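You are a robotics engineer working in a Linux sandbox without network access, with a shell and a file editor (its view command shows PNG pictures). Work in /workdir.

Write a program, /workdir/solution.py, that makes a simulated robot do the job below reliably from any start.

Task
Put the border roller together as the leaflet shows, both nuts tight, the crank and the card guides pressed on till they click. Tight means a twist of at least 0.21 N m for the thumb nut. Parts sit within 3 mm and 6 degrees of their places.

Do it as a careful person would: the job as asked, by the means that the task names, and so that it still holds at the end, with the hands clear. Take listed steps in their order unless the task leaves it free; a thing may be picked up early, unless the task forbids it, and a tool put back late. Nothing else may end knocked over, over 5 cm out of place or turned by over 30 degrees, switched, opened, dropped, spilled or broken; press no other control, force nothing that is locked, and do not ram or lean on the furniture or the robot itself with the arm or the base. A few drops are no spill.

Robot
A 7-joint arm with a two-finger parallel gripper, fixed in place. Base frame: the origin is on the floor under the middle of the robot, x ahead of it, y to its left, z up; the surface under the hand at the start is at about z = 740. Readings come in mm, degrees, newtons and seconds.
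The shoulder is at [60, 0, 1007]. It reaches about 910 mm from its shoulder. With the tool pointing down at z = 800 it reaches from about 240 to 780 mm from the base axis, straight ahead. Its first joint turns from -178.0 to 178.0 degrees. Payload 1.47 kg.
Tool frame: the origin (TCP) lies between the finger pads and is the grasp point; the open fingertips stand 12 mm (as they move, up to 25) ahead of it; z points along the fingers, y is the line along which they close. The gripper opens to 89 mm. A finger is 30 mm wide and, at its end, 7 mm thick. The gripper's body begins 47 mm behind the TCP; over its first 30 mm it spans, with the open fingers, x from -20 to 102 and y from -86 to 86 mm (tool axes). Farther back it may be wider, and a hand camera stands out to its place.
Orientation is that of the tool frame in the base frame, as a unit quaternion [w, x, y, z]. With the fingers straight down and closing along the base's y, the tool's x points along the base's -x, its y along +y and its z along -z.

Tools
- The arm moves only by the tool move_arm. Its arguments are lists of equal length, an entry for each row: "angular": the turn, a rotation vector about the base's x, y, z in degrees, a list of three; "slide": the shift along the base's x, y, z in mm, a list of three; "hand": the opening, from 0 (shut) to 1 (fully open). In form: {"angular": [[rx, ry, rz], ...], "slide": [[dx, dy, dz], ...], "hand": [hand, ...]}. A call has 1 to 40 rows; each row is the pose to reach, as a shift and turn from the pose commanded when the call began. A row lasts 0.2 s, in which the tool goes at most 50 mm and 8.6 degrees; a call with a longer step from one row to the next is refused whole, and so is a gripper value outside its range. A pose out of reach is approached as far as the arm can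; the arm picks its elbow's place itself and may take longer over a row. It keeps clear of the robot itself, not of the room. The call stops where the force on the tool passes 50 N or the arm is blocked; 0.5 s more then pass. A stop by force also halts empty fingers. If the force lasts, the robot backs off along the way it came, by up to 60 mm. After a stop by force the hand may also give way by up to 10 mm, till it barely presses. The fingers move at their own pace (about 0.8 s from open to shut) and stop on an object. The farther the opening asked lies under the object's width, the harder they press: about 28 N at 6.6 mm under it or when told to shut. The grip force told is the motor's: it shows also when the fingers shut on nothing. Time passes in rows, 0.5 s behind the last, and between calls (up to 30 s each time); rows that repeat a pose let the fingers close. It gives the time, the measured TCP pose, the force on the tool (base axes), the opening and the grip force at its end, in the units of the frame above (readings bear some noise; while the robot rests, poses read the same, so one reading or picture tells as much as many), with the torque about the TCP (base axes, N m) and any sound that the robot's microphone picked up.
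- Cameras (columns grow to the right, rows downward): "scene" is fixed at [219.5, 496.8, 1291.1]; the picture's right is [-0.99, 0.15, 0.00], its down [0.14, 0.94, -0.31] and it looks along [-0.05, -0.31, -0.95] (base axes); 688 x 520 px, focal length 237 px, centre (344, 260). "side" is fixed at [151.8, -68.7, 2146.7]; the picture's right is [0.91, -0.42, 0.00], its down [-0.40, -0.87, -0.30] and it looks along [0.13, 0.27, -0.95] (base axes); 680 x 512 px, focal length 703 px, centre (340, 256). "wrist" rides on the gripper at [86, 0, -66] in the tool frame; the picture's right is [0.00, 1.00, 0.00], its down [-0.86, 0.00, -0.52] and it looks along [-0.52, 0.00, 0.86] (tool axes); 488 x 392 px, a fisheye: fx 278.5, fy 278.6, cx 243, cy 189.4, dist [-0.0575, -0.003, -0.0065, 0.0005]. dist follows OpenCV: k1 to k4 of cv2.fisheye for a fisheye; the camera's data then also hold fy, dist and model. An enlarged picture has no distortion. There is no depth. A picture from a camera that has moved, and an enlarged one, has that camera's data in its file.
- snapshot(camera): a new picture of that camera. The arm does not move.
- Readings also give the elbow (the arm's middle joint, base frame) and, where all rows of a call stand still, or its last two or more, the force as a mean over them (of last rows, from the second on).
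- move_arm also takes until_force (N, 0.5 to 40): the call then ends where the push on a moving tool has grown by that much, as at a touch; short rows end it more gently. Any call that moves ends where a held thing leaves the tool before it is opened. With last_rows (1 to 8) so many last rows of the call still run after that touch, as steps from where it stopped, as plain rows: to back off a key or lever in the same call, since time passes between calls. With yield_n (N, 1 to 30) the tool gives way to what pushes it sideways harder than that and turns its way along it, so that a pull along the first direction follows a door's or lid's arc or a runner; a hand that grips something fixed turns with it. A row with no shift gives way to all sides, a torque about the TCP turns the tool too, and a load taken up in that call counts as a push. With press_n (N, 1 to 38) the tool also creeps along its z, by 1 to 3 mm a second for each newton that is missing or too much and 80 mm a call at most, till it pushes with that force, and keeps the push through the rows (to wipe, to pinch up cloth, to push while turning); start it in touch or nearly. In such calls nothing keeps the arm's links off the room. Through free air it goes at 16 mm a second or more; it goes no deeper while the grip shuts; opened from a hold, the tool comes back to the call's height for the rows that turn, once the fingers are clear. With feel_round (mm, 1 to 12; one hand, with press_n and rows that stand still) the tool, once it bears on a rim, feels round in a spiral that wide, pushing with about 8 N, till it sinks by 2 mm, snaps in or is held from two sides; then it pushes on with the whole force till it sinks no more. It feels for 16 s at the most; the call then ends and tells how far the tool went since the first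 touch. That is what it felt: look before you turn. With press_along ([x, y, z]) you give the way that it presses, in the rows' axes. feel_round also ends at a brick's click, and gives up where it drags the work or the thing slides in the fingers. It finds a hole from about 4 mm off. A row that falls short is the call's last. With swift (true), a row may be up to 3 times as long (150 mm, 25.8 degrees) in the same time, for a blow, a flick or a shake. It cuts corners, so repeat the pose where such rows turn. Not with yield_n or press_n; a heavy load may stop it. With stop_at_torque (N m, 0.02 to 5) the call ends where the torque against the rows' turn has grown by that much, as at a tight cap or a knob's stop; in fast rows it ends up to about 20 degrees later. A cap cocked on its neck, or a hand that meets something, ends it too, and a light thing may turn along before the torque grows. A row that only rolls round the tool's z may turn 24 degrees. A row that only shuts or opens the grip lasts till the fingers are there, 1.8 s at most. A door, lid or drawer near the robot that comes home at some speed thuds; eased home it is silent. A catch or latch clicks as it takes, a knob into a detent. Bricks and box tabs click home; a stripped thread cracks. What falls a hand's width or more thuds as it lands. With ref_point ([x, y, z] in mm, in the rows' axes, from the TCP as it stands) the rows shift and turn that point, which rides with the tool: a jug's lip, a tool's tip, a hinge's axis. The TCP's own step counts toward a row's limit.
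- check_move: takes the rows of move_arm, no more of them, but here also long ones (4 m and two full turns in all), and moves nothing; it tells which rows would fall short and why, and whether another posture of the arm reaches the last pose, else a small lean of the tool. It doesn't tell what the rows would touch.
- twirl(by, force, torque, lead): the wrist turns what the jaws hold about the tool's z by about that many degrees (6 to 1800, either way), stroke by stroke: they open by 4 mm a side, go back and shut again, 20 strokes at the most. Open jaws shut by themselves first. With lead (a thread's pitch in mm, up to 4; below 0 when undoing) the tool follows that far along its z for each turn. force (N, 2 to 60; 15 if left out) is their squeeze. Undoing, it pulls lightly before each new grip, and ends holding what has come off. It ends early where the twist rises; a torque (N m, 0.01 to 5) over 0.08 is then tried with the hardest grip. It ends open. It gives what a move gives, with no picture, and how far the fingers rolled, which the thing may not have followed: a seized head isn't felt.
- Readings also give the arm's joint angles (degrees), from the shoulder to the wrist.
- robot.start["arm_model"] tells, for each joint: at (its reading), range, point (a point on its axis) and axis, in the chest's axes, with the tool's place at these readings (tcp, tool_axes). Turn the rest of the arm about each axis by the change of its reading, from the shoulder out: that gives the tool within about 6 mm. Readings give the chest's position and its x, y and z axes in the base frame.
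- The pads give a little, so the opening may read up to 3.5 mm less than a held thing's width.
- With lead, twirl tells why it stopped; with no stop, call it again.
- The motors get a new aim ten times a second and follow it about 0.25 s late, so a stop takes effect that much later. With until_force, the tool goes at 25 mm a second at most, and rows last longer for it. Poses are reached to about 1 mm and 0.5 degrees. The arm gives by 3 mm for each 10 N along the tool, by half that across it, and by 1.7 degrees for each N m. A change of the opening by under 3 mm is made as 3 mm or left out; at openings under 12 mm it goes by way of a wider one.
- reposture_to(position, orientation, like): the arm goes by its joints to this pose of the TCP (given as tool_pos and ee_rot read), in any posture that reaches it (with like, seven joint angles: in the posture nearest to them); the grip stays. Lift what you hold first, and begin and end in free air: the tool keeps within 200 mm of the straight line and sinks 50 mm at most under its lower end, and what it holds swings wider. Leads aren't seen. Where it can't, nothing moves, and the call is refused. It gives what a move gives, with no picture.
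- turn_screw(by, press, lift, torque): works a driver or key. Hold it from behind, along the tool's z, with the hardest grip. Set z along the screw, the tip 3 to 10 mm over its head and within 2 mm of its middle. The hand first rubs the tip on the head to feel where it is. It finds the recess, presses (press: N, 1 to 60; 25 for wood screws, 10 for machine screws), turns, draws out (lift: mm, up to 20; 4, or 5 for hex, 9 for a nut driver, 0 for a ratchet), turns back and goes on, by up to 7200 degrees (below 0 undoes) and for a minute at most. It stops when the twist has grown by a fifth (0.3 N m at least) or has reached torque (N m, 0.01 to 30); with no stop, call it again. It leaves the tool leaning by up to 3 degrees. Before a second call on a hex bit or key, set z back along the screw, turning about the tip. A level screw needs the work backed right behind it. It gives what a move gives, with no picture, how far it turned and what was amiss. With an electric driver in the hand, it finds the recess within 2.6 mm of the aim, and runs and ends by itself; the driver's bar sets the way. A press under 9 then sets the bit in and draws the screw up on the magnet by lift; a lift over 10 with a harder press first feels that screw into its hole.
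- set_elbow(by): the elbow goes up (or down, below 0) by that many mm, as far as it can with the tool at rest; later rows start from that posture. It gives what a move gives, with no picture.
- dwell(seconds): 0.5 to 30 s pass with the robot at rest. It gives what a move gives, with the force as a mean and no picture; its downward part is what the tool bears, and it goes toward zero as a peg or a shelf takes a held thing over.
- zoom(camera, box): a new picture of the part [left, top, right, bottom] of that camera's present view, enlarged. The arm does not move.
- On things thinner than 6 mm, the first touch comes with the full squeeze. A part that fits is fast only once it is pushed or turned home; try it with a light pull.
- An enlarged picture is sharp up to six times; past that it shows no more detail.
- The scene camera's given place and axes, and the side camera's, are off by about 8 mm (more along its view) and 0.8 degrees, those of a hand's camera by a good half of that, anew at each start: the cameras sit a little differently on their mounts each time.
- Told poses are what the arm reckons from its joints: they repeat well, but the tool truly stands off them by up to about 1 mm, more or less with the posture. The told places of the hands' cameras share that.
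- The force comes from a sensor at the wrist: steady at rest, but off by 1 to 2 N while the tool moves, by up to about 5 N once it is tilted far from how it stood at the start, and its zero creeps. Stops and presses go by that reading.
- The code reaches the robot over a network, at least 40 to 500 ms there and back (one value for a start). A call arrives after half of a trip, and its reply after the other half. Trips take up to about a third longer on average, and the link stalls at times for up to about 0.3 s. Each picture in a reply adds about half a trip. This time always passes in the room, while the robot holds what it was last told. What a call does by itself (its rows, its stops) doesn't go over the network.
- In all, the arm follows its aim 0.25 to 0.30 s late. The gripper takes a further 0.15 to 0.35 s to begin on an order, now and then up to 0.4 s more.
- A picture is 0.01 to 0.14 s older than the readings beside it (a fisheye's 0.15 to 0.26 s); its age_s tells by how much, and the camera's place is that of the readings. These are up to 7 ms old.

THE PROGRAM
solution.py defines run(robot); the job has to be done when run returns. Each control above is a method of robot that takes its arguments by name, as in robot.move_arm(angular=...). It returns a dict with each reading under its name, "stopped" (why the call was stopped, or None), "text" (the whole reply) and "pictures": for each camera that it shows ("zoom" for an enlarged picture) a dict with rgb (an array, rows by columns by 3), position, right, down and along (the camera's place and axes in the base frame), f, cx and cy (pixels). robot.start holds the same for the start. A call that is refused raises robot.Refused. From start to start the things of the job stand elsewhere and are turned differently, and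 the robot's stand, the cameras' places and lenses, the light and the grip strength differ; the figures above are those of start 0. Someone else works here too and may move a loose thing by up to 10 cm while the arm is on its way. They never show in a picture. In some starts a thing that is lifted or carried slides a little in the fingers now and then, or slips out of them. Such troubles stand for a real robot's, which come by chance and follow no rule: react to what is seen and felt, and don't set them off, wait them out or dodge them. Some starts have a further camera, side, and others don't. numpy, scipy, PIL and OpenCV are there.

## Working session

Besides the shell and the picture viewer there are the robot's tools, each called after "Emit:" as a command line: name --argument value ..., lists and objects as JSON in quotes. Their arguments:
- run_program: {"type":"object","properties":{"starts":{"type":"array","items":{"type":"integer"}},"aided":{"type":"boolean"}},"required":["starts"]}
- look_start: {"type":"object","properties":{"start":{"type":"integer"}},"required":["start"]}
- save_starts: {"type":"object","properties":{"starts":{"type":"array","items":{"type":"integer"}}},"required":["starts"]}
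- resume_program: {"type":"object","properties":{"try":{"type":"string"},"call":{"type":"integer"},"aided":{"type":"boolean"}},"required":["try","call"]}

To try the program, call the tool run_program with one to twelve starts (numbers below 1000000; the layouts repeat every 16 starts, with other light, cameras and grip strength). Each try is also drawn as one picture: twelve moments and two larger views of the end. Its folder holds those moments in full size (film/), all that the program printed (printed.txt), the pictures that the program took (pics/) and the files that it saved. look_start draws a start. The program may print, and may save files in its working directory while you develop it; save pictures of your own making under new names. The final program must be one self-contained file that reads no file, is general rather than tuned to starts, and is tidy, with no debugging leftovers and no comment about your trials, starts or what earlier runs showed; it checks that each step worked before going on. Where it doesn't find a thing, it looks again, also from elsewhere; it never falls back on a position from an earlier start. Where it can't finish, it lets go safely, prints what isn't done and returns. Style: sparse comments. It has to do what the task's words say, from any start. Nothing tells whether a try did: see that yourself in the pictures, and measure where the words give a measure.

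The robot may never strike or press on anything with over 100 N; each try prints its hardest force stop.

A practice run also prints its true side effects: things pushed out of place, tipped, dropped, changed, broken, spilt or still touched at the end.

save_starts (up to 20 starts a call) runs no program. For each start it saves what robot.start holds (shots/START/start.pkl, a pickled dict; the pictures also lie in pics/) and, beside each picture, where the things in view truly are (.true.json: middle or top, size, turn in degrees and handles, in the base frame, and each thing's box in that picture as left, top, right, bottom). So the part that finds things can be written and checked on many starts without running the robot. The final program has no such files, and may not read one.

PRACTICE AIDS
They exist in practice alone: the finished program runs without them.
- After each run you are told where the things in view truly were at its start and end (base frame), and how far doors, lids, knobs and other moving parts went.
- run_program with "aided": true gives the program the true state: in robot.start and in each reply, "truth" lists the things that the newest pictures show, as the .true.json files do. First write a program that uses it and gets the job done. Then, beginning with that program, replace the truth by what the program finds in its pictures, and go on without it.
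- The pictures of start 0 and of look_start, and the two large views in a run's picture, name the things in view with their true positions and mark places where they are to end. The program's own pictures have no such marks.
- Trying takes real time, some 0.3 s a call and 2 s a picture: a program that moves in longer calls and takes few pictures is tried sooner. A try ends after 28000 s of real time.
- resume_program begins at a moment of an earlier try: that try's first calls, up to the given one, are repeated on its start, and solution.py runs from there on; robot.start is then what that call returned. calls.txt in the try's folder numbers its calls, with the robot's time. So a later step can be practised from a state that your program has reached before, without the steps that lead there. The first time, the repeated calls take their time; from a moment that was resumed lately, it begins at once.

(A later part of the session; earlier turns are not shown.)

```bash
cd /workdir/dev; cat p5_arm.py p6_bench.py
```

```text
# ---------------------------------------------------------------- the arm

DOWN = np.diag([-1.0, 1.0, -1.0])
FULL_WIDTH = 88.7


def turns(axes, radians):
    """Rotation matrices about one axis for many angles."""
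    K = np.cross(np.eye(3), axes)
    s, c = np.sin(radians)[:, None, None], np.cos(radians)[:, None, None]
    return np.eye(3) + s * K + (1 - c) * (K @ K)


class Kinematics:
    def __init__(self, start):
        model = start['arm_model']
        chest = pose(start['chest position'], np.array(start['chest axes'], float).T)
        self.at, self.range = np.array(model['at']), np.array(model['range'])
        self.points, self.axes = apply(chest, model['point']), unit(np.array(model['axis']) @ chest[:3, :3].T)
        self.tool = tool_pose(start)
        self.shoulder = self.points[0]

    def forward(self, q):
        """Tool poses, joint places and joint axes for rows of joint angles."""
        T = np.tile(np.eye(4), (len(q), 1, 1))
        points, axes = np.empty((2, len(q), 7, 3))
        for i in range(7):
            points[:, i] = T[:, :3, :3] @ self.points[i] + T[:, :3, 3]
            axes[:, i] = T[:, :3, :3] @ self.axes[i]
            link = np.tile(np.eye(4), (len(q), 1, 1))
            link[:, :3, :3] = turns(self.axes[i], np.radians(q[:, i] - self.at[i]))
            link[:, :3, 3] = self.points[i] - link[:, :3, :3] @ self.points[i]
            T = T @ link
        return T @ self.tool, points, axes

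    def solve(self, goals, like=None):
        """Elbow-up joint angles for tool poses, and whether each pose is reached."""
        goals = np.asarray(goals)
        if like is None:
            wrist = goals[:, :3, 3] - 200 * goals[:, :3, 2] - self.shoulder
            q = np.tile([0.0, 20, 0, 95, 0, 75, 0], (len(goals), 1))
            q[:, 0] = np.degrees(np.arctan2(wrist[:, 1], wrist[:, 0]))
            D = self.forward(q)[0][:, :3, :3].transpose(0, 2, 1) @ goals[:, :3, :3]
            q[:, 6] = np.degrees(np.arctan2(D[:, 1, 0] - D[:, 0, 1], D[:, 0, 0] + D[:, 1, 1]))
        else:
            q = np.tile(np.asarray(like, float), (len(goals), 1))
        low, high = self.range[:, 0] + 4, self.range[:, 1] - 4
        low[3] = 32
        for k in range(45):
            q = np.clip(q, low, high)
            T, points, axes = self.forward(q)
            spin = Rotation.from_matrix(goals[:, :3, :3] @ T[:, :3, :3].transpose(0, 2, 1)).as_rotvec()
            error = np.c_[(goals[:, :3, 3] - T[:, :3, 3]) / 300, spin]
            J = np.concatenate([np.cross(axes, T[:, None, :3, 3] - points) / 300, axes], 2).transpose(0, 2, 1)
            for _ in range(2):
                inverse = J.transpose(0, 2, 1) @ np.linalg.inv(J @ J.transpose(0, 2, 1) + 2e-3 * np.eye(6))
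                pull = np.zeros_like(q)
                pull[:, 2] = -0.4 * np.radians(q[:, 2]) * (k < 25)
                dq = pull + (inverse @ (error - (J @ pull[..., None])[..., 0])[..., None])[..., 0]
                J = J * ~(((q <= low) & (dq < 0)) | ((q >= high) & (dq > 0)))[:, None]
            q = q + np.degrees(dq) * np.minimum(1, 0.4 / np.abs(dq).max(1, keepdims=True).clip(1e-9))
        return np.clip(q, low, high), np.abs(error).max(1) < 0.003


def tool_pose(reading):
    w, x, y, z = reading['ee_rot']
    return pose(reading['tool_pos'], Rotation.from_quat([x, y, z, w]).as_matrix())


class Mishap(Exception):
    """Something went otherwise than planned; the step is taken up again from a fresh look."""


class Stuck(Exception):
    """The job cannot go on."""


class Arm:
    def __init__(self, robot):
        self.robot, self.reading, self.kin = robot, robot.start, Kinematics(robot.start)
        self.opening, self.gripped, self.sounds = 1.0, None, []
        self.lens = View(robot.start['pictures']['wrist'])
        self.camera = inv(self.T) @ self.lens.told
        self.mount = np.r_[self.camera[:3, 3], 0, 0, 0]

    @property
    def T(self):
        return tool_pose(self.reading)

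    @property
    def width(self):
        return self.reading['width']

    @property
    def force(self):
        return np.array(self.reading['contact_force'])

    @property
    def joints(self):
        return np.array(self.reading['joint angles'])

    def call(self, control, **arguments):
        self.reading = getattr(self.robot, control)(**arguments)
        self.sounds += str(self.reading.get('heard') or '').replace(',', ' ').split()
        if self.gripped and self.width < self.gripped - min(6, self.gripped / 2):
            self.gripped = None
            raise Mishap('the part slipped out of the fingers')
        return self.reading['stopped']

    def rows(self, poses, **options):
        T = self.T
        return self.call('move_arm', slide=[(P[:3, 3] - T[:3, 3]).tolist() for P in poses],
                         angular=[rotvec(P[:3, :3] @ T[:3, :3].T).tolist() for P in poses],
                         hand=[self.opening] * len(poses), **options)

    def line(self, goal, pace=30.0, **options):
        """Straight to a pose at `pace` mm a row; returns why it stopped short, if it did."""
        far, turned = apart(self.T, goal)
        n = int(np.clip(np.ceil(max(far / pace, turned / 7)), 1, 38))
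        return self.rows([between(self.T, goal, min(i / n, 1)) for i in range(1, n + (1 if options else 3))], **options)

    def go(self, goal, pace=30.0):
        for _ in range(2):
            stopped = self.line(goal, pace)
            if stopped:
                raise Mishap(f'the arm was stopped ({stopped})')
            if reach(self.T, goal) < 5:
                return
        raise Mishap('the arm does not get there')

    def settle(self, goal):
        """As near to a pose as the motors' steps of 1 mm and half a degree allow."""
        for _ in range(3):
            T = self.T
            shift, turned = goal[:3, 3] - T[:3, 3], rotvec(goal[:3, :3] @ T[:3, :3].T)
            if np.abs(shift).max() < 0.58 and np.abs(turned).max() < 0.33:
                break
            self.go(pose(T[:3, 3] + shift.round(), rot((2 * turned).round() / 2, 1) @ T[:3, :3]))

    def feel(self, shift, force, pace=5.0):
        """Shift the tool until something is touched; returns whether it was."""
        return bool(self.line(shifted(self.T, shift), pace, until_force=force))

    def rise(self, by):
        if by > 1:
            self.line(shifted(self.T, by * Z), 15)

    def jaws(self, width):
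        before, self.gripped, self.opening = self.opening, None, min(1.0, width / FULL_WIDTH)
        if self.opening != before:
            self.rows([self.T] * 2)

    def grip(self, width):
        """Shut the fingers; returns whether they hold something of that width."""
        self.jaws(0)
        if -4.5 < self.width - width < 1.5:
            self.gripped = self.width
        return self.gripped is not None

    def swing_to(self, goal, q):
        """By the joints, in short stretches so that the path is the one that was checked."""
        start = self.joints
        n = int(np.ceil(max(abs(q[0] - start[0]) / 45, np.abs(q - start).max() / 100, 1)))
        for i in range(1, n + 1):
            like = start + (q - start) * i / n
            P = goal if i == n else self.kin.forward(like[None])[0][0]
            x, y, z, w = Rotation.from_matrix(P[:3, :3]).as_quat()
            try:
                stopped = self.call('reposture_to', position=P[:3, 3].tolist(), orientation=[w, x, y, z], like=like.tolist())
            except self.robot.Refused:
                path = start + (q - start) * np.linspace(i - 1, i, 21)[1:, None] / n
                stopped = self.rows(list(self.kin.forward(path)[0]))
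            if stopped:
                raise Mishap(f'the arm was stopped on its way ({stopped})')

    def aim(self, point, distance, yaw, elevation):
        """The tool pose from which the hand camera looks at a point."""
        R = rot(Z, yaw) @ rot(Y, elevation - 90 + angle(self.camera[:3, 2], Z)) @ DOWN
        return pose(point - R @ (self.mount[:3] + distance * self.camera[:3, 2]), R)

    def view(self, box=None):
        if box is None:
            picture = self.robot.snapshot(camera='wrist')['pictures']['wrist']
        else:
            picture = self.robot.zoom(camera='wrist', box=[round(float(v)) for v in box])['pictures']['zoom']
        view = View(picture, self.T, self.width)
        view.frame = view.mounted(self.mount)
        return view

    def view_of(self, points, margin):
        """An enlarged picture of those points that the hand does not hide."""
        local = apply(inv(self.T @ pose(self.mount[:3], self.camera[:3, :3])), points)
        pixels = self.lens.pixels(local).clip(0, self.lens.size * [1, 0.8])
        half = np.ptp(pixels, axis=0).max() / 2 + margin * self.lens.f[0] / np.linalg.norm(local, axis=1).mean()
        half = round(np.clip(half, 42, 135))
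        middle = np.clip((pixels.min(0) + pixels.max(0)) / 2, half, self.lens.size - half).round()
        return self.view([*(middle - half), *(middle + half)])
# ---------------------------------------------------------------- the bench: what lies where, and free ways

class Bench:
    def __init__(self, robot):
        self.arm = Arm(robot)
        self.floor, self.base, self.leaflet = 740 + MAT, None, None
        self.things, self.clutter, self.mounted, self.charts = [], [], [], []
        self.held, self.held_width, self.held_rest = None, 0.0, 0
        self.doubts, self.barred, self.searches, self.balked, self.lost_at = [], [], 0, False, None

    def fixed(self):
        items = [(kind.shape, self.base @ T) for kind, T in self.mounted]
        return items + [(shape, T) for shape, T in ((BASE.shape, self.base), (LEAFLET, self.leaflet)) if T is not None]

    def in_hand(self):
        return [(self.held.kind.shape, self.arm.T @ self.held.T)] if self.held else []

    def obstacles(self, but=None, clutter=True):
        things = [(thing.kind.shape, thing.T) for thing in self.things if thing is not but and thing.sure]
        return things + self.fixed() + self.clutter * clutter

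    def clear(self, T, width, margin, obstacles, load=None, floor=None):
        """Whether the hand, and what it holds, keeps a margin from the floor and the obstacles."""
        points = apply(T, hand(width).skin)
        if points[:, 2].min() < (self.floor + margin if floor is None else floor):
            return False
        if load is not None:
            points = np.vstack([points, apply(T @ load.T, load.kind.shape.skin)])
        return not touching(points, obstacles, margin)

    def postures(self, poses):
        """Joint angles for tool poses, and how awkward each is (infinite if out of the question)."""
        kin = self.arm.kin
        q, reached = kin.solve(poses)
        room = np.minimum(q - kin.range[:, 0], kin.range[:, 1] - q).min(1)
        cost = np.abs(q[:, 2]) / 20 + np.maximum(0, 30 - room) / 6 + np.maximum(0, -15 - q[:, 1]) / 6
        cost += np.maximum(0, 50 - q[:, 3]) / 6
        for i, joints in enumerate(kin.forward(q)[1]):
            links = np.vstack([np.linspace(joints[3], joints[5], 8), np.linspace(joints[5], apply(poses[i], -200 * Z), 3)])
            if not reached[i] or room[i] < 7 or links[:, 2].min() < self.floor + 90 or not self.roomy(links):
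                cost[i] = np.inf
        return q, cost

    def easiest(self, poses, lifts, allowed, extra=0.0):
        """Of tool poses, the one of least cost that is reachable and allowed at all these heights over it."""
        if not len(poses):
            return None, np.inf
        lifted = [[shifted(T, lift * Z) for lift in lifts] for T in poses]
        cost = self.postures([T for row in lifted for T in (row[0], row[-1])])[1].reshape(-1, 2).max(1) + extra
        for i in np.argsort(cost):
            if np.isfinite(cost[i]) and all(allowed(T) for T in lifted[i]):
                return poses[i], cost[i]
        return None, np.inf

    def roomy(self, links):
        if self.leaflet is None:
            return True
        local = apply(inv(self.leaflet), links)
        return np.abs(local[:, 0]).max() < 500 and not LEAFLET.touches(local, 65)

    def travel(self, goal, opening=None):
        """To a tool pose by a way that is clear of all that is known."""
        arm, obstacles = self.arm, self.obstacles()
        if opening is not None:
            arm.jaws(opening)
        width, start = arm.width, arm.T

        def free(path, margin):
            return all(self.clear(P, width, margin, obstacles, self.held) for P in path)

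        def straight(A, B):
            far, turned = apart(A, B)
            n = int(max(far / 12, turned / 4)) + 1
            return free([between(A, B, i / n) for i in range(1, n)], 2)

        def via(T, height, radius):
            out = (T[:3, 3] - arm.kin.shoulder) * [1, 1, 0]
            inward = np.clip(np.linalg.norm(out), 300, radius) - np.linalg.norm(out)
            return shifted(T, unit(out) * inward + Z * max(0, self.floor + height - T[2, 3]))

        q, cost = self.postures([goal])
        if not np.isfinite(cost[0]):
            raise Mishap('a pose is out of reach')
        if np.abs(q[0] - arm.joints).max() < 25 and straight(start, goal):
            return arm.go(goal)
        for height, radius in ((0, 900), (110, 700), (160, 680), (160, 560), (220, 500), (300, 440)):
            A, B = (via(T, height, radius) if height else T for T in (start, goal))
            ((qa,), reached), ((qb,), cost) = arm.kin.solve([A], arm.joints), self.postures([B])
            if not (np.isfinite(cost[0]) and (reached[0] or not height) and straight(start, A) and straight(B, goal)):
                continue
            n = int(np.abs((qb - qa) * [3, 3, 2, 2, 1, 1, 1]).max() / 8) + 2
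            if free(arm.kin.forward(np.linspace(qa, qb, n))[0], 15):
                if reach(A, start) > 1:
                    arm.go(A)
                arm.swing_to(B, qb)
                return arm.go(goal)
        raise Mishap('there is no free way')

    def vantage(self, point, distance, yaw, elevation):
        """The reachable pose nearest to the one asked for from which the camera looks at a point."""
        options = list(product((0, 30, -30, 60, -60, 100, -100, 140, -140, 180), (0, 15, -15, 30, -30), (0, 80)))
        options = [o for o in options if 35 <= elevation + o[1] <= 110]
        obstacles = self.obstacles()
        poses = [self.arm.aim(point, distance + d, yaw + y, elevation + e) for y, e, d in options]
        T, _ = self.easiest(poses, (0,), lambda T: self.clear(T, FULL_WIDTH, 18, obstacles, self.held),
                            [abs(y) / 30 + abs(e) / 10 + d / 25 for y, e, d in options])
        if T is None:
            raise Mishap('a place cannot be looked at')
        return T

    def bearing(self, point):
        return heading(point - self.arm.kin.shoulder)

    def overlook(self, point, distance=400):
        self.travel(self.vantage(point, distance, self.bearing(point) + 180, 95))

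    def find_base(self):
        """Look down on the bench, first where the fixed camera shows purple, until the base is seen."""
        arm = self.arm
        scene = View(arm.robot.start['pictures']['scene'])
        h, s, v = cv2.split(cv2.cvtColor(cv2.GaussianBlur(scene.rgb, (0, 0), 1).astype(np.float32), cv2.COLOR_RGB2HSV))
        purple = np.argwhere((h > 258) & (h < 330) & (s > 0.25) & (v > 25))[:, ::-1]
        first = self.bearing(np.median(scene.onto(purple, self.floor), axis=0) if len(purple) > 50 else arm.T[:3, 3])
        for aside, out in ((0, 490), (0, 580), (25, 530), (-25, 530), (55, 490), (-55, 490)):
            point = np.r_[arm.kin.shoulder[:2], self.floor] + rot(Z, first + aside) @ [out, 0, 0]
            self.overlook(point)
            chart = Chart(arm.view(), self.floor)
            bases = [base for base in chart.find(BASE) if base.merit > 0.35]
            self.leaflet = chart.find_leaflet(arm.kin.shoulder, first + aside)
            if bases and self.leaflet is not None:
                T = max(bases, key=lambda base: base.merit).T
                x, y, _ = apply(inv(self.leaflet), T[:3, 3])
                if abs(x) < 350 and -420 < y < -50:
                    self.base = T
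                    return chart.view
        raise Mishap('the base is not to be seen')

    def calibrate(self, attempt):
        """Find the base, then measure it and the camera's mounting from all round."""
        arm, views, first = self.arm, [], self.find_base()
        for yaw, elevation in ((180, 90), (110, 52), (40, 70), (250, 52), (320, 75), (200, 60)):
            middle = apply(self.base, 35 * Z)
            self.travel(self.vantage(middle, 270, self.bearing(middle) + yaw + 15 * attempt, elevation))
            views.append(arm.view_of(apply(self.base, BASE.shape.vertices), 12))
        fits = [search([view], BASE.shape, self.base, (10, 10, 6, 1, 1, 3), 12) for view in views]
        good = [(view, T) for view, (T, share) in zip(views, fits) if share > 0.55]
        if len(good) < 4:
            raise Mishap('the base was not seen well')
        mount, T, error = calibrate(*zip(*good), arm.mount)
        log('cal', [round(f[1], 2) for f in fits], mount, T[:3, 3], error)
        if error > 0.45:
            raise Mishap('the views of the base do not agree')
        self.base = T
        floor = self.touch_deck() - DECK
        mount, T, error = calibrate(*zip(*good), mount, floor)
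        if error > 0.45:
            raise Mishap('the views of the base do not agree')
        for view in (first, *views):
            view.frame = view.mounted(mount)
        leaflet = Chart(first, floor).find_leaflet(arm.kin.shoulder, heading(self.leaflet[:, 1]))
        self.leaflet = self.leaflet if leaflet is None else leaflet
        T = max((fit(views, BASE.shape, T @ turn(Z, yaw), (1, 1, 1, 0.2, 0.2, 0.5), 1.5) for yaw in (0, 180)),
                key=lambda f: f[1])[0]
        arm.mount, self.floor, self.base = mount, floor, pose([*T[:2, 3], floor], rot(Z, heading(T[:, 0])))

    def touch_deck(self):
        """The height of the base's top, felt with the shut fingers."""
        arm, frame = self.arm, pose(self.base[:3, 3], rot(Z, heading(self.base[:, 0])))
        poses = [frame @ grip_pose((0, i * 62, DECK + 8), j * X, -Z, 0, 0) for i in SIDES for j in SIDES]
        above, _ = self.easiest(poses, (0, 60, 110), lambda T: self.clear(T, 0, 4, self.obstacles()))
        if above is None:
            raise Mishap('the base is out of reach')
        self.travel(shifted(above, 110 * Z))
        arm.jaws(0)
        arm.go(shifted(above, 25 * Z))
        if not arm.feel(-50 * Z, 2, 1.5):
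            raise Mishap('the base was not felt')
        height = arm.T[2, 3] - finger_reach(0)
        arm.rise(110)
        arm.jaws(FULL_WIDTH)
        return height

    def check_base(self, span=3.0):
        """Measure the base from where the arm stands; returns whether it is about where it was."""
        view = self.arm.view_of(apply(self.base, BASE.shape.vertices), 5)
        screens = [(kind.shape, self.base @ T) for kind, T in self.mounted] + self.in_hand()
        loose = (span, span, 0.1, 0.03, 0.03, span / 3)
        T, share = fit([view], BASE.shape, self.base, loose, span, screens)
        for far, yaw in product((4, 8, 13, 19) if share < 0.75 else (), range(0, 360, 45)):
            moved, other = fit([view], BASE.shape, self.base @ pose(rot(Z, yaw) @ X * far), loose, 3, screens)
            T, share = max((T, share), (moved, other - 0.06), key=lambda f: f[1])
        log('base', round(share, 2), offset(self.base, T))
        note(BASE, [view], T, 'base')
        if share > 0.45:
            self.base = pose([*T[:2, 3], self.floor], rot(Z, heading(T[:, 0])))
        return share > 0.45

    def refind_base(self):
        """Look down on the base, and for it if it was moved."""
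        for aside in (0, 60, -60):
            self.travel(self.vantage(apply(self.base, 20 * Z), 370, self.bearing(self.base[:3, 3]) + 180 + aside, 85))
            if self.check_base(5):
                return
            was = self.base
            for base in Chart(self.arm.view(), self.floor, self.in_hand()).find(BASE):
                T = min((base.T @ turn(Z, yaw) for yaw in (0, 180)), key=lambda T: apart(T, was)[1])
                self.base = pose([*T[:2, 3], self.floor], rot(Z, heading(T[:, 0])))
                if self.check_base(10) and self.check_base():
                    return
            self.base = was
        raise Mishap('the base is not to be seen')

    def survey(self, attempt=0):
        """Look over the whole bench and list the loose parts."""
        arm, found, self.charts = self.arm, [], []
        arm.jaws(FULL_WIDTH)
        rounds = ([(-270, -250), (-270, -40), (0, -90), (270, -40), (270, -250), (0, -290)],
                  [(440, -280), (420, 0), (140, -60), (140, -260), (-140, -260), (-140, -60), (-420, 0), (-440, -280)])
        for place in rounds[attempt % 2]:
            self.overlook(apply(self.leaflet, [*place, 0]), 380 - 25 * (attempt % 3))
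            self.charts.append(Chart(arm.view([118, 50, 368, 300]), self.floor, self.fixed()))
        self.things, self.clutter = [], []
        for chart in self.charts:
            found += self.detect(chart)
            self.note_clutter(chart)
        self.take_stock(found)

    def shows_colour(self, view, kind, T):
        return colour_share(view, kind, T, self.fixed(), np.median([chart.grey for chart in self.charts], axis=0))

    def wanted(self, kind):
        return KIT[kind] - sum(mounted is kind for mounted, _ in self.mounted)

    def detect(self, chart, kinds=KIT):
        return [thing for kind in kinds if self.wanted(kind) for thing in chart.find(kind)]

    def take_stock(self, found):
        """Add the best of overlapping finds to the list of things."""
        for thing in sorted(found, key=lambda thing: -thing.merit * thing.kind.shape.radius ** 0.3):
            others = [(other.kind.shape, other.T) for other in self.things]
            core = (thing.middle + 3 * apply(thing.T, thing.kind.shape.skin)) / 4
            if not touching(core, others, 0) and self.within_reach(thing.middle):
                thing.sure = sum(other.kind is thing.kind for other in self.things) < self.wanted(thing.kind)
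                self.things.append(thing)

    def within_reach(self, point):
        return 170 < np.linalg.norm((point - self.arm.kin.shoulder)[:2]) < 950

    def note_clutter(self, chart):
        """Wooden things, the roller cradle among them, are obstacles."""
        wood = closed(cv2.morphologyEx(chart.masks['wood'], cv2.MORPH_OPEN, disc(2)), 8)
        for contour in cv2.findContours(wood, cv2.RETR_EXTERNAL, cv2.CHAIN_APPROX_SIMPLE)[0]:
            frame = cv2.minAreaRect(contour)
            if 20 < min(frame[1]) and max(frame[1]) < 170 and cv2.contourArea(contour) > 900:
                corners = chart.place(cv2.approxPolyDP(cv2.convexHull(contour), 1, True)[:, 0])
                height = 28 if min(frame[1]) > 60 else 13
                self.clutter.append((Shape([np.vstack([corners - 10 * Z, corners + (height - 10) * Z])]), np.eye(4)))


def touching(points, obstacles, margin):
    for shape, T in obstacles:
        near = points[((points - apply(T, shape.middle)) ** 2).sum(1) < (shape.radius + margin) ** 2]
        if len(near) and shape.touches(apply(inv(T), near), margin):
            return True
    return False
```

```bash
cd /workdir/dev; cat p7_hand.py
```

```text
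# ---------------------------------------------------------------- taking parts and laying them down

@dataclass
class Grasp:
    """A tool pose to grip at and, if the part is only to be laid down again, the one to let go at."""
    tool: np.ndarray
    width: float
    opening: float
    to: np.ndarray = None


def opening_for(width, tight):
    return min(width + (7 if tight else 14), FULL_WIDTH)


class Handler(Bench):
    def refit(self, thing, views):
        """Bring a thing's pose up to close views; it lies flat unless they show otherwise."""
        kind, screens = thing.kind, self.obstacles(thing, clutter=False)
        T, share = fit_part(views, kind, thing.T, (4, 4, 3, 8, 8, 8), 4, screens)
        if share < 0.8 and not kind.lookalikes():
            ray = thing.middle - views[-1].frame[:3, 3]
            starts = [about(thing.middle, rot(thing.T[:3, :3] @ axis, tilt)) @ thing.T for axis in (X, Y) for tilt in (-24, 24)]
            for start in starts + [shifted(thing.T, side * MAT * ray / ray[2]) for side in SIDES]:
                other = fit(views, kind.shape, start, (4, 4, 3, 12, 12, 8), 4, screens)
                T, share = max((T, share), (other[0], other[1] - 0.04), key=lambda f: f[1])
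        rest, twin, tilt = kind.rest_of(T)
        if tilt < 8:
            flat = about(kind.middle(T), swing(twin[:3, :3] @ kind.rests[rest][2], Z)) @ T
            drop = min((level - kind.bottom(flat) for level in (self.floor, self.floor - MAT)), key=abs)
            if abs(drop) < 3:
                ray = kind.middle(flat) - views[-1].frame[:3, 3]
                flat = shifted(flat, ray * drop / ray[2])
            loose = (2, 2, 0.02 if abs(drop) < 3 else 2, 0.01, 0.01, 3)
            flat, flat_share = fit(views, kind.shape, flat, loose, 2, screens)
            if flat_share > share - (0.15 if tilt < 3.5 else 0.04):
                T, share = flat, flat_share
        return T, share

    def look_at(self, thing, margin):
        return self.arm.view_of(apply(thing.T, thing.kind.shape.vertices), margin)

    def examine(self, thing, yaw):
        """Look at a thing from near by; returns the view if it is still about there."""
        kind = thing.kind
        self.arm.jaws(FULL_WIDTH)
        self.travel(self.vantage(thing.middle, 170 + kind.shape.radius / 2, yaw, 62))
        view = self.look_at(thing, 40)
        rivals = [thing] + [other for other in Chart(view, self.floor, self.fixed()).find(kind)
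                            if np.linalg.norm(other.middle - thing.middle) < kind.shape.radius + 8]
        self.things.remove(thing)
        fits = [self.refit(rival, [view]) for rival in rivals]
        T, share = max(fits, key=lambda f: f[1] - 0.04 * bool(kind.rest_of(f[0])[0]))
        log('examine', kind.name, [round(f[1], 2) for f in fits], kind.rest_of(T)[::2], kind.middle(T))
        rest, T, tilt = kind.rest_of(T)
        if share < (0.6 if rest or tilt > 5 or len(rivals) == 1 else 0.48):
            return None
        thing.T, thing.merit, thing.sure = T, max(thing.merit, share), True
        self.things.append(thing)
        return view

    def can_take(self, thing, opening, clutter=True):
        """A test of whether the open hand fits round a thing."""
        obstacles = self.obstacles(thing, clutter and thing.kind not in (PLAIN, DOTTED))
        floor = max(min(self.floor, max(thing.kind.bottom(thing.T), self.floor - MAT)) + 0.5, thing.felt)

        def fits(T):
            return (not self.is_barred(T, opening) and self.clear(T, opening, 1, obstacles, floor=floor - 3)
                    and self.clear(T, opening, 0.5, [(thing.kind.shape, thing.T)], floor=floor))

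        return fits

    def is_barred(self, T, opening):
        """Whether the hand has met something unknown on its way to about this pose."""
        return any(width < opening + 1 and reach(T, B) < 6 and abs(T[:, 1] @ B[:, 1]) > 0.9 and T[:, 2] @ B[:, 2] > 0.98
                   for B, width in self.barred)

    def final_grasp(self, thing, places):
        """The grip with which a thing can go straight to its place, if there is one."""
        kind = thing.kind
        if kind.rest_of(thing.T)[0] > (kind is CRANK):
            return None
        for tight in (False, True):
            options = []
            for i, (grip, width) in enumerate(kind.grips):
                opening = opening_for(width, tight)
                if np.isfinite(places[i]):
                    poses = [T @ grip for T in kind.variants(thing.T) if (T @ grip)[2, 2] < -0.3]
                    tool, cost = self.easiest(poses, (0, 15, 35), self.can_take(thing, opening))
                    if tool is not None:
                        options.append((cost + places[i], Grasp(tool, width, opening)))
            if options:
                return min(options, key=lambda option: option[0])[1]
        return None

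    def usable_grips(self, thing, release, tight=False, clutter=True):
        """The grips, best first, for laying a thing down turned by `release`: (its pose, grip, width)."""
        kind, T = thing.kind, thing.kind.rest_of(thing.T)[1]
        floor = max(kind.bottom(T), min(self.floor, thing.middle[2] - 2), thing.felt) - T[2, 3]
        grips = kind.passing_grips(tuple(T[2, :3].round(2)), round(floor, 1), tuple(release[2].round(2)))
        options = list(product(kind.variants(T) if abs(T[2, 2]) > 0.95 else [T], grips))
        if options:
            cost = self.postures([P @ grip for P, (_, grip, _) in options])[1] + [grip[0] for _, grip in options]
            for i in np.argsort(cost)[:np.isfinite(cost).sum()]:
                P, (_, grip, width) = options[i]
                fits = self.can_take(thing, opening_for(width, tight), clutter)
                if fits(P @ grip) and self.easiest([P @ grip], (15, 35), fits)[0] is not None:
                    yield P, grip, width

    def free_spots(self, thing):
        """Bare places on the mat for a thing, the roomiest and handiest first."""
        spots = apply(self.leaflet, [(x, y, 0) for x in range(-320, 321, 20) for y in range(-380, -20, 20)])
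        spots = spots[np.argsort(np.abs(np.linalg.norm((spots - self.arm.kin.shoulder)[:, :2], axis=1) - 500))]
        rooms = [(chart.room('seen', spots), chart.room('mat', spots)) for chart in self.charts]
        chosen, obstacles = [], self.obstacles(thing)
        for radius in thing.kind.shape.radius + np.array([10, 0, -7]):
            bare, around = np.zeros(len(spots), bool), np.vstack([ring(r, 6, n=24) for r in np.linspace(3, radius, 6)])
            for seen, mat in rooms:
                bare = np.where(seen > radius, mat > radius, bare)
            for spot in spots[bare]:
                if all(np.linalg.norm(spot - other) > 45 for other in chosen) and not touching(around + spot, obstacles, 4):
                    chosen.append(spot)
        return chosen[:16]

    def passing_grasp(self, thing, places, clutter=True):
        """A grip for laying a thing down where and how it can be taken better; one that leans may stay as it is."""
        kind, spots = thing.kind, self.free_spots(thing)
        now, leaning, tilt = kind.rest_of(thing.T)
        plans = [(rest, kind.release(now, rest), goals) for goals in (places, None) for rest in kind.better_rests(now)]
        plans += [(now, kind.rests[now], places)] + [(now, leaning[:3, :3], None)] * (tilt > 10)
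        for (rest, release, goals), tight in product(plans, (False, True)):
            for T, grip, width in islice(self.usable_grips(thing, release, tight, clutter), 6):
                to = self.spot_for(thing, rest, release, grip, opening_for(width, tight), spots, goals)
                if to is not None:
                    return Grasp(T @ grip, width, opening_for(width, tight), to)
        return None

    def spot_for(self, thing, rest, release, grip, opening, spots, places):
        """The tool pose for laying a thing down so that, given `places`, its next grip is possible."""
        kind, obstacles, was = thing.kind, self.obstacles(thing), (thing.T, thing.felt)
        laid, let_go = ([kind.lying(rot(Z, yaw) @ R, spot) for spot in spots for yaw in range(0, 360, 30)]
                        for R in (kind.rests[rest], release))
        if not laid:
            return None
        cost = self.postures([T @ grip for T in let_go])[1] + np.arange(len(laid)) // 12 * 0.15
        if kind is GUIDES and not rest:
            cost += self.postures([T @ kind.grips[0][0] for T in laid])[1]
        try:
            for i in np.argsort(cost)[:min(40, np.isfinite(cost).sum())]:
                thing.T, thing.felt = laid[i], -np.inf
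                if all(self.clear(shifted(let_go[i] @ grip, lift * Z), opening, 4, obstacles, floor=self.floor - 3)
                       for lift in (0, 30)) and (not places or self.final_grasp(thing, places) or any(
                           next(self.usable_grips(thing, kind.release(rest, better)), None)
                           for better in kind.better_rests(rest))):
                    return let_go[i] @ grip
        finally:
            thing.T, thing.felt = was
        return None

    def way_out(self, thing):
        """How the shut fingers can push a thing that is hemmed in toward more room: (tool pose, shift)."""
        obstacles, skin = self.obstacles(thing), apply(thing.T, thing.kind.shape.skin)
        around = np.vstack([apply(T, shape.skin) for shape, T in obstacles])
        around, floor, pushes = around[around[:, 2] < self.floor + 45], max(self.floor + 3, thing.felt), []
        for yaw, far in product(range(0, 360, 10), (30, 45, 60)):
            shift = rot(Z, yaw) @ X * far
            x, y, _ = apply(inv(self.leaflet), thing.middle + shift)
            if abs(x) < 330 and -360 < y < 0 and not any(touching(skin + shift * i / 8, obstacles, -1) for i in range(1, 9)):
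                (dx, dy, _), room = (around - thing.middle - shift).T, np.full(8, thing.kind.shape.radius + 30)
                np.minimum.at(room, (np.arctan2(dy, dx) // (np.pi / 4)).astype(int), np.hypot(dx, dy))
                beyond = max(0, np.linalg.norm((thing.middle + shift - self.arm.kin.shoulder)[:2]) - 650)
                pushes.append((room.mean() - far / 50 - beyond / 3, shift))
        for margin, (_, shift) in product((5, 2.5, 0.5), sorted(pushes, key=lambda push: -push[0])[:24]):
            way, poses, leans = unit(shift), [], list(product((0, -15, 15, -30, 30), range(0, 360, 90)))
            for lean, roll in leans:
                T = pose(R=rot(way, lean) @ rot(Z, heading(way) + roll) @ DOWN)
                tips = apply(T, hand(0).skin)
                height = tips[:, 2] - tips[:, 2].min()
                across = (thing.middle - tips[height < 8].mean(0)) * [1, 1, 0]
                lane = skin[np.abs((skin - thing.middle) @ np.cross(Z, way)) < (10 if roll % 180 == 0 else 18)]
                behind = (lane @ way).min() - 3 - (tips[height < 20] @ way).max() - across @ way
                poses.append(shifted(T, across + behind * way + (floor - tips[:, 2].min()) * Z))

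            def free(T):
                return not self.is_barred(T, 0) and self.clear(T, 0, 1, [(thing.kind.shape, thing.T)]) and all(
                    self.clear(shifted(T, shift * i / 5), 0, margin, obstacles, floor=self.floor) for i in range(6))

            tool, _ = self.easiest(poses, (0, 15, 35), free, [abs(lean) / 10 for lean, _ in leans])
            if tool is not None:
                return tool, shift
        return None

    def nudge(self, thing):
        """Push a thing that lies on the bench out into the open; returns whether there was a way to."""
        arm, push = self.arm, thing.kind.bottom(thing.T) < self.floor + 3 and self.way_out(thing)
        if not push:
            return False
        tool, shift = push
        self.travel(shifted(tool, 35 * Z), 0)
        arm.settle(shifted(tool, 35 * Z))
        if arm.feel(-35 * Z, 4) and arm.T[2, 3] > tool[2, 3] + 3:
            self.barred.append((tool, 0))
        else:
            arm.feel(shift, 8)
        log('nudge', shift, offset(tool, arm.T))
        arm.rise(60)
        self.look_round(thing.middle + shift)
        return True

    def next_thing(self, kind):
        """The likeliest thing of a kind; the bench is looked over again while there is no likely one."""
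        def worth(thing):
            doubts = sum(other is kind and np.linalg.norm(place - thing.middle) < 20 for other, place in self.doubts)
            return thing.merit - 0.12 * doubts

        for least in (0.4, 0.34, 0.34, 0.28, 0.28, 0.0)[self.searches:]:
            best = max((thing for thing in self.things if thing.kind is kind), key=worth, default=None)
            if best and worth(best) > least:
                return best
            self.searches += 1
            if self.searches in (2, 5):
                any(self.search_near(kind, place) for place in self.hiding_places(kind))
            elif self.searches < 5:
                self.survey(self.searches)
        raise Stuck(f'no {kind.name} is to be had')

    def hiding_places(self, kind):
        """The base, patches of a kind's colour that nothing known accounts for, and where a part was last lost."""
        places, patches = [self.base[:3, 3]], []
        lost_at = places[0] if self.lost_at is None else self.lost_at
        for chart in self.charts:
            mask = np.any([chart.masks[colour] for colour in kind.colour.split()], axis=0)
            for thing in self.things:
                if thing.sure and thing.kind is not kind:
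                    mask &= cv2.dilate(chart.shadow(thing.kind.shape, thing.T), disc(4)) == 0
            patches += [chart.place(np.argwhere(blob).mean(0)[::-1]) for blob in chart.blobs(kind, mask)]
        for patch in sorted(patches, key=lambda patch: np.linalg.norm(patch - lost_at)):
            if len(places) < 4 and self.within_reach(patch) and all(np.linalg.norm(patch - p) > 60 for p in places):
                places.append(np.r_[patch[:2], self.floor])
        lost_at = np.r_[lost_at[:2], self.floor]
        return places + [lost_at] * all(np.linalg.norm(lost_at - place) > 40 for place in places)

    def search_near(self, kind, place):
        """Look from three sides for a part that has fallen about a place, however it lies; returns whether it is there."""
        arm, fixed, colours, views, charts = self.arm, self.fixed(), kind.colour.split(), [], []
        on_base, mounted = np.linalg.norm(place - self.base[:3, 3]) < 20, [(BASE, np.eye(4))] + self.mounted
        radius, middle = (130, place + 45 * Z) if on_base else (85, place + 15 * Z)
        levels = {0} if not on_base else {DECK} | {int(apply(T, other.shape.vertices)[:, 2].max()) for other, T in mounted
                                                   if other in (BLOCKS, FEED, PADS, TOP)}
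        arm.jaws(FULL_WIDTH)
        for yaw, elevation in ((180, 90), (100, 60), (260, 60)):
            try:
                self.travel(self.vantage(middle, 160 + radius, self.bearing(middle) + yaw, elevation))
            except Mishap:
                continue
            views.append(arm.view_of(np.vstack([ring(radius, 0), ring(radius / 2, radius - 25)]) + place, 10))
            charts += [Chart(views[-1], self.floor + level) for level in levels]
        if not views:
            return False
        for chart, (other, T) in product(charts, mounted):
            if other.colour.split()[0] == colours[0]:
                chart.erase(colours, other.shape, self.base @ T)
        guesses = [thing for chart in charts for thing in chart.find(kind, 0.1) if np.linalg.norm(thing.middle - middle) < radius]
        solid = [(other.shape, self.base @ T) for other, T in mounted]
        starts = [thing.T for thing in sorted(guesses, key=lambda thing: -thing.merit)[:10]]
        starts += tumbled(charts[::len(levels)], kind, place, radius, solid)
        if on_base:
            starts += [shifted(self.base @ STEPS[len(self.mounted)].place, lift * Z) for lift in (0, 10, 20, 30)]
        for T, share in best_fits(views, kind, starts, fixed):
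            if share > 0.5 and not buried(kind, T, solid, 0.67) and max(self.shows_colour(v, kind, T) for v in views) > 0.4:
                log('on base' if on_base else 'stray', share, kind.middle(T), kind.rest_of(T)[::2])
                note(kind, views, T, 'onbase')
                self.things = [thing for thing in self.things if not buried(thing.kind, thing.T, [(kind.shape, T)], 0.67)]
                self.things.append(Thing(kind, stub_first(views, T) if kind is DOTTED else T, 1.0))
                if share > 0.66:
                    return True
                break
        return False

    def look_round(self, point):
        """Take stock afresh of the things about a place."""
        self.arm.jaws(FULL_WIDTH)
        self.overlook(np.r_[point[:2], self.floor], 330)
        chart = Chart(self.arm.view([118, 50, 368, 300]), self.floor, self.fixed())
        self.charts.append(chart)
        self.things = [thing for thing in self.things if not chart.holds(thing)]
        self.take_stock(self.detect(chart))

    def fetch(self, kind, places):
        """Take a part of this kind with a grip that it can be mounted with."""
        nudges = 0
        for _ in range(15):
            thing = self.next_thing(kind)
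            grasp = self.final_grasp(thing, places)
            upright = grasp and grasp.tool[2, 2] < -0.8
            first = self.examine(thing, heading(-grasp.tool[:, 0]) if upright else self.bearing(thing.middle) + 180)
            self.doubts.append((kind, thing.middle))
            if first is None:
                self.look_round(thing.middle)
                continue
            grasp = self.final_grasp(thing, places) or self.passing_grasp(thing, places)
            if grasp is None and nudges < 4 and self.nudge(thing):
                nudges += 1
                self.doubts.pop()
                continue
            grasp = grasp or self.passing_grasp(thing, places, clutter=False)
            if grasp is None:
                log('no grasp')
                self.doubts += [(kind, thing.middle)] * 3
            elif self.take(thing, grasp, first):
                self.doubts.pop()
                self.barred, self.searches = [], 0
                if grasp.to is None:
                    return
                self.lay_down(grasp.to, grasp.opening)
        raise Mishap(f'the {kind.name} could not be taken')

    def take(self, thing, grasp, first):
        arm, kind = self.arm, thing.kind
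        self.travel(shifted(grasp.tool, 35 * Z), grasp.opening)
        second = self.look_at(thing, 10)
        T, share = fit([second], kind.shape, thing.T, (6, 6, 0.1, 0.2, 0.2, 8), 4, self.obstacles(thing, clutter=False))
        if share < 0.45 or reach(T, thing.T) > 5:
            log('moved?', share, offset(thing.T, T))
            arm.rise(40)
            return False
        if kind is not GUIDES:
            T, share = self.refit(thing, [first, second])
        log('take', grasp.to is None, 'lean %.0f' % angle(grasp.tool[:3, 2], -Z), round(share, 2), offset(thing.T, T), kind.middle(T))
        note(kind, [first, second], T, 'mat')
        if kind.miss(T, thing.T)[1] > 30:
            thing.T = T
            arm.rise(40)
            return False
        if kind.spin is not None:
            T = pose(T[:3, 3], swing(thing.T[:3, :3] @ kind.spin, T[:3, :3] @ kind.spin) @ thing.T[:3, :3])
        tool, thing.T = T @ inv(thing.T) @ grasp.tool, T
        arm.settle(shifted(tool, 35 * Z))
        if arm.feel(-35 * Z, 4):
            short = arm.T[2, 3] - tool[2, 3]
            log('touched', short)
            if short > 1.5:
                tips = apply(arm.T, hand(grasp.width).skin)[:, 2].min()
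                arm.rise(60)
                if tips < self.floor + 1.5:
                    thing.felt = tips + 1
                else:
                    self.barred.append((tool, grasp.opening))
                    self.look_round(thing.middle)
                return False
            tool = shifted(arm.T, 0.7 * Z)
        arm.settle(tool)
        if not arm.grip(grasp.width):
            log('no grip', arm.width)
            arm.jaws(grasp.opening)
            arm.rise(60)
            return False
        self.things.remove(thing)
        self.held, self.held_width, self.held_rest = Thing(kind, inv(arm.T) @ T), arm.width, kind.rest_of(T)[0]
        self.held.T = shifted(self.held.T, -(inv(arm.T) @ tool)[1, 3] * Y)
        log('gripped', arm.width, offset(arm.T, tool))
        arm.go(shifted(arm.T, 36 * Z), 8)
        return True

    def check_held(self):
        """Measure how the part sits in the fingers."""
        held, arm = self.held, self.arm
        shape, T = held.kind.shape, arm.T @ held.T
        view = arm.view_of(apply(T, shape.vertices), 10)
        axes = pose(apply(T, shape.middle), arm.T[:3, :3])
        roll = 8 if held.kind is CRANK else 0.3  # it is held by two round ends
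        steady, _ = fit([view], shape, T, (0.7, 0.7, 0.4, roll / 5, 0.4, 0.4), 3, axes=axes)
        found, share = fit([view], shape, T, (3, 1, 3, roll, 6, 0.5), 3, axes=axes)
        for tilt, shift in product((0, -15, 15, -30, 30, -45, 45), (0 * X, 7 * X, -7 * X, 7 * Z, 7 * (Z - X), 7 * (Z + X))):
            if share > (0.75 if abs(tilt) < 20 else 0.6):
                break
            moved = arm.T @ pose(shift, rot(Y, tilt)) @ held.T
            for span in (5, 2):
                moved, other = fit([view], shape, moved, (5, 1, 5, roll, 8, 0.5), span,
                                   axes=pose(apply(moved, shape.middle), arm.T[:3, :3]))
            found, share = max((found, share), (moved, other - 0.05 - abs(tilt) / 500), key=lambda f: f[1])
        log('held', offset(axes, steady @ inv(T) @ axes), round(share, 2), offset(axes, found @ inv(T) @ axes))
        note(held.kind, [view], steady, 'held')
        slid = np.linalg.norm(held.kind.middle(steady) - axes[:3, 3]) > 1.7 or apart(found, T)[1] > 3.5 or (
            np.linalg.norm(held.kind.middle(found) - axes[:3, 3]) > 3)
        if share > 0.35:
            held.T = inv(arm.T) @ (found if slid else steady)

    def lay_down(self, tool, opening):
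        """Set the held part on the mat; if it has turned in the fingers, as level as the hand's room allows."""
        arm, kind, obstacles = self.arm, self.held.kind, self.obstacles()
        laid = tool @ self.held.T
        self.travel(shifted(tool, 45 * Z))
        self.check_held()
        poses = [between(tool, laid @ inv(self.held.T), t) for t in (1, 0.7, 0.4, 0)]
        poses = [shifted(T, (self.floor - kind.bottom(T @ self.held.T)) * Z) for T in poses]
        tool, _ = self.easiest(poses, (0, 45), lambda T: self.clear(T, opening, 1, obstacles, floor=self.floor), [0, 9, 18, 27])
        tool = poses[-1] if tool is None else tool
        if max(apart(arm.T, shifted(tool, 45 * Z))) > 2:
            arm.go(shifted(tool, 45 * Z))
        if not arm.feel((tool[2, 3] + 10 - arm.T[2, 3]) * Z, 5):
            arm.feel(-13 * Z, 2, 2.5)
        log('laid', arm.T[2, 3] - tool[2, 3])
        self.balked = arm.T[2, 3] > tool[2, 3] + 7 and not self.balked
        if self.balked:
            self.clutter.append((Shape([rod(25, 0, 20)]), pose([*kind.middle(laid)[:2], self.floor])))
            raise Mishap('the place for laying the part down is taken')
        self.things.append(Thing(kind, laid, 1.0))
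        self.let_go(opening)

    def put_aside(self):
        """Lay what the hand holds on a bare place, if possible the way it lay before."""
        kind, opening = self.held.kind, self.arm.width + 8
        thing = Thing(kind, self.arm.T @ self.held.T)
        spots = self.free_spots(thing)
        for release in [kind.rests[self.held_rest], *kind.rests, thing.T[:3, :3]]:
            tool = self.spot_for(thing, self.held_rest, release, inv(self.held.T), opening, spots, None)
            if tool is not None:
                return self.lay_down(tool, opening)
        raise Mishap(f'there is no room to put the {kind.name} down')

    def let_go(self, opening):
        self.held = None
        self.arm.jaws(opening)
        self.arm.rise(45)
```

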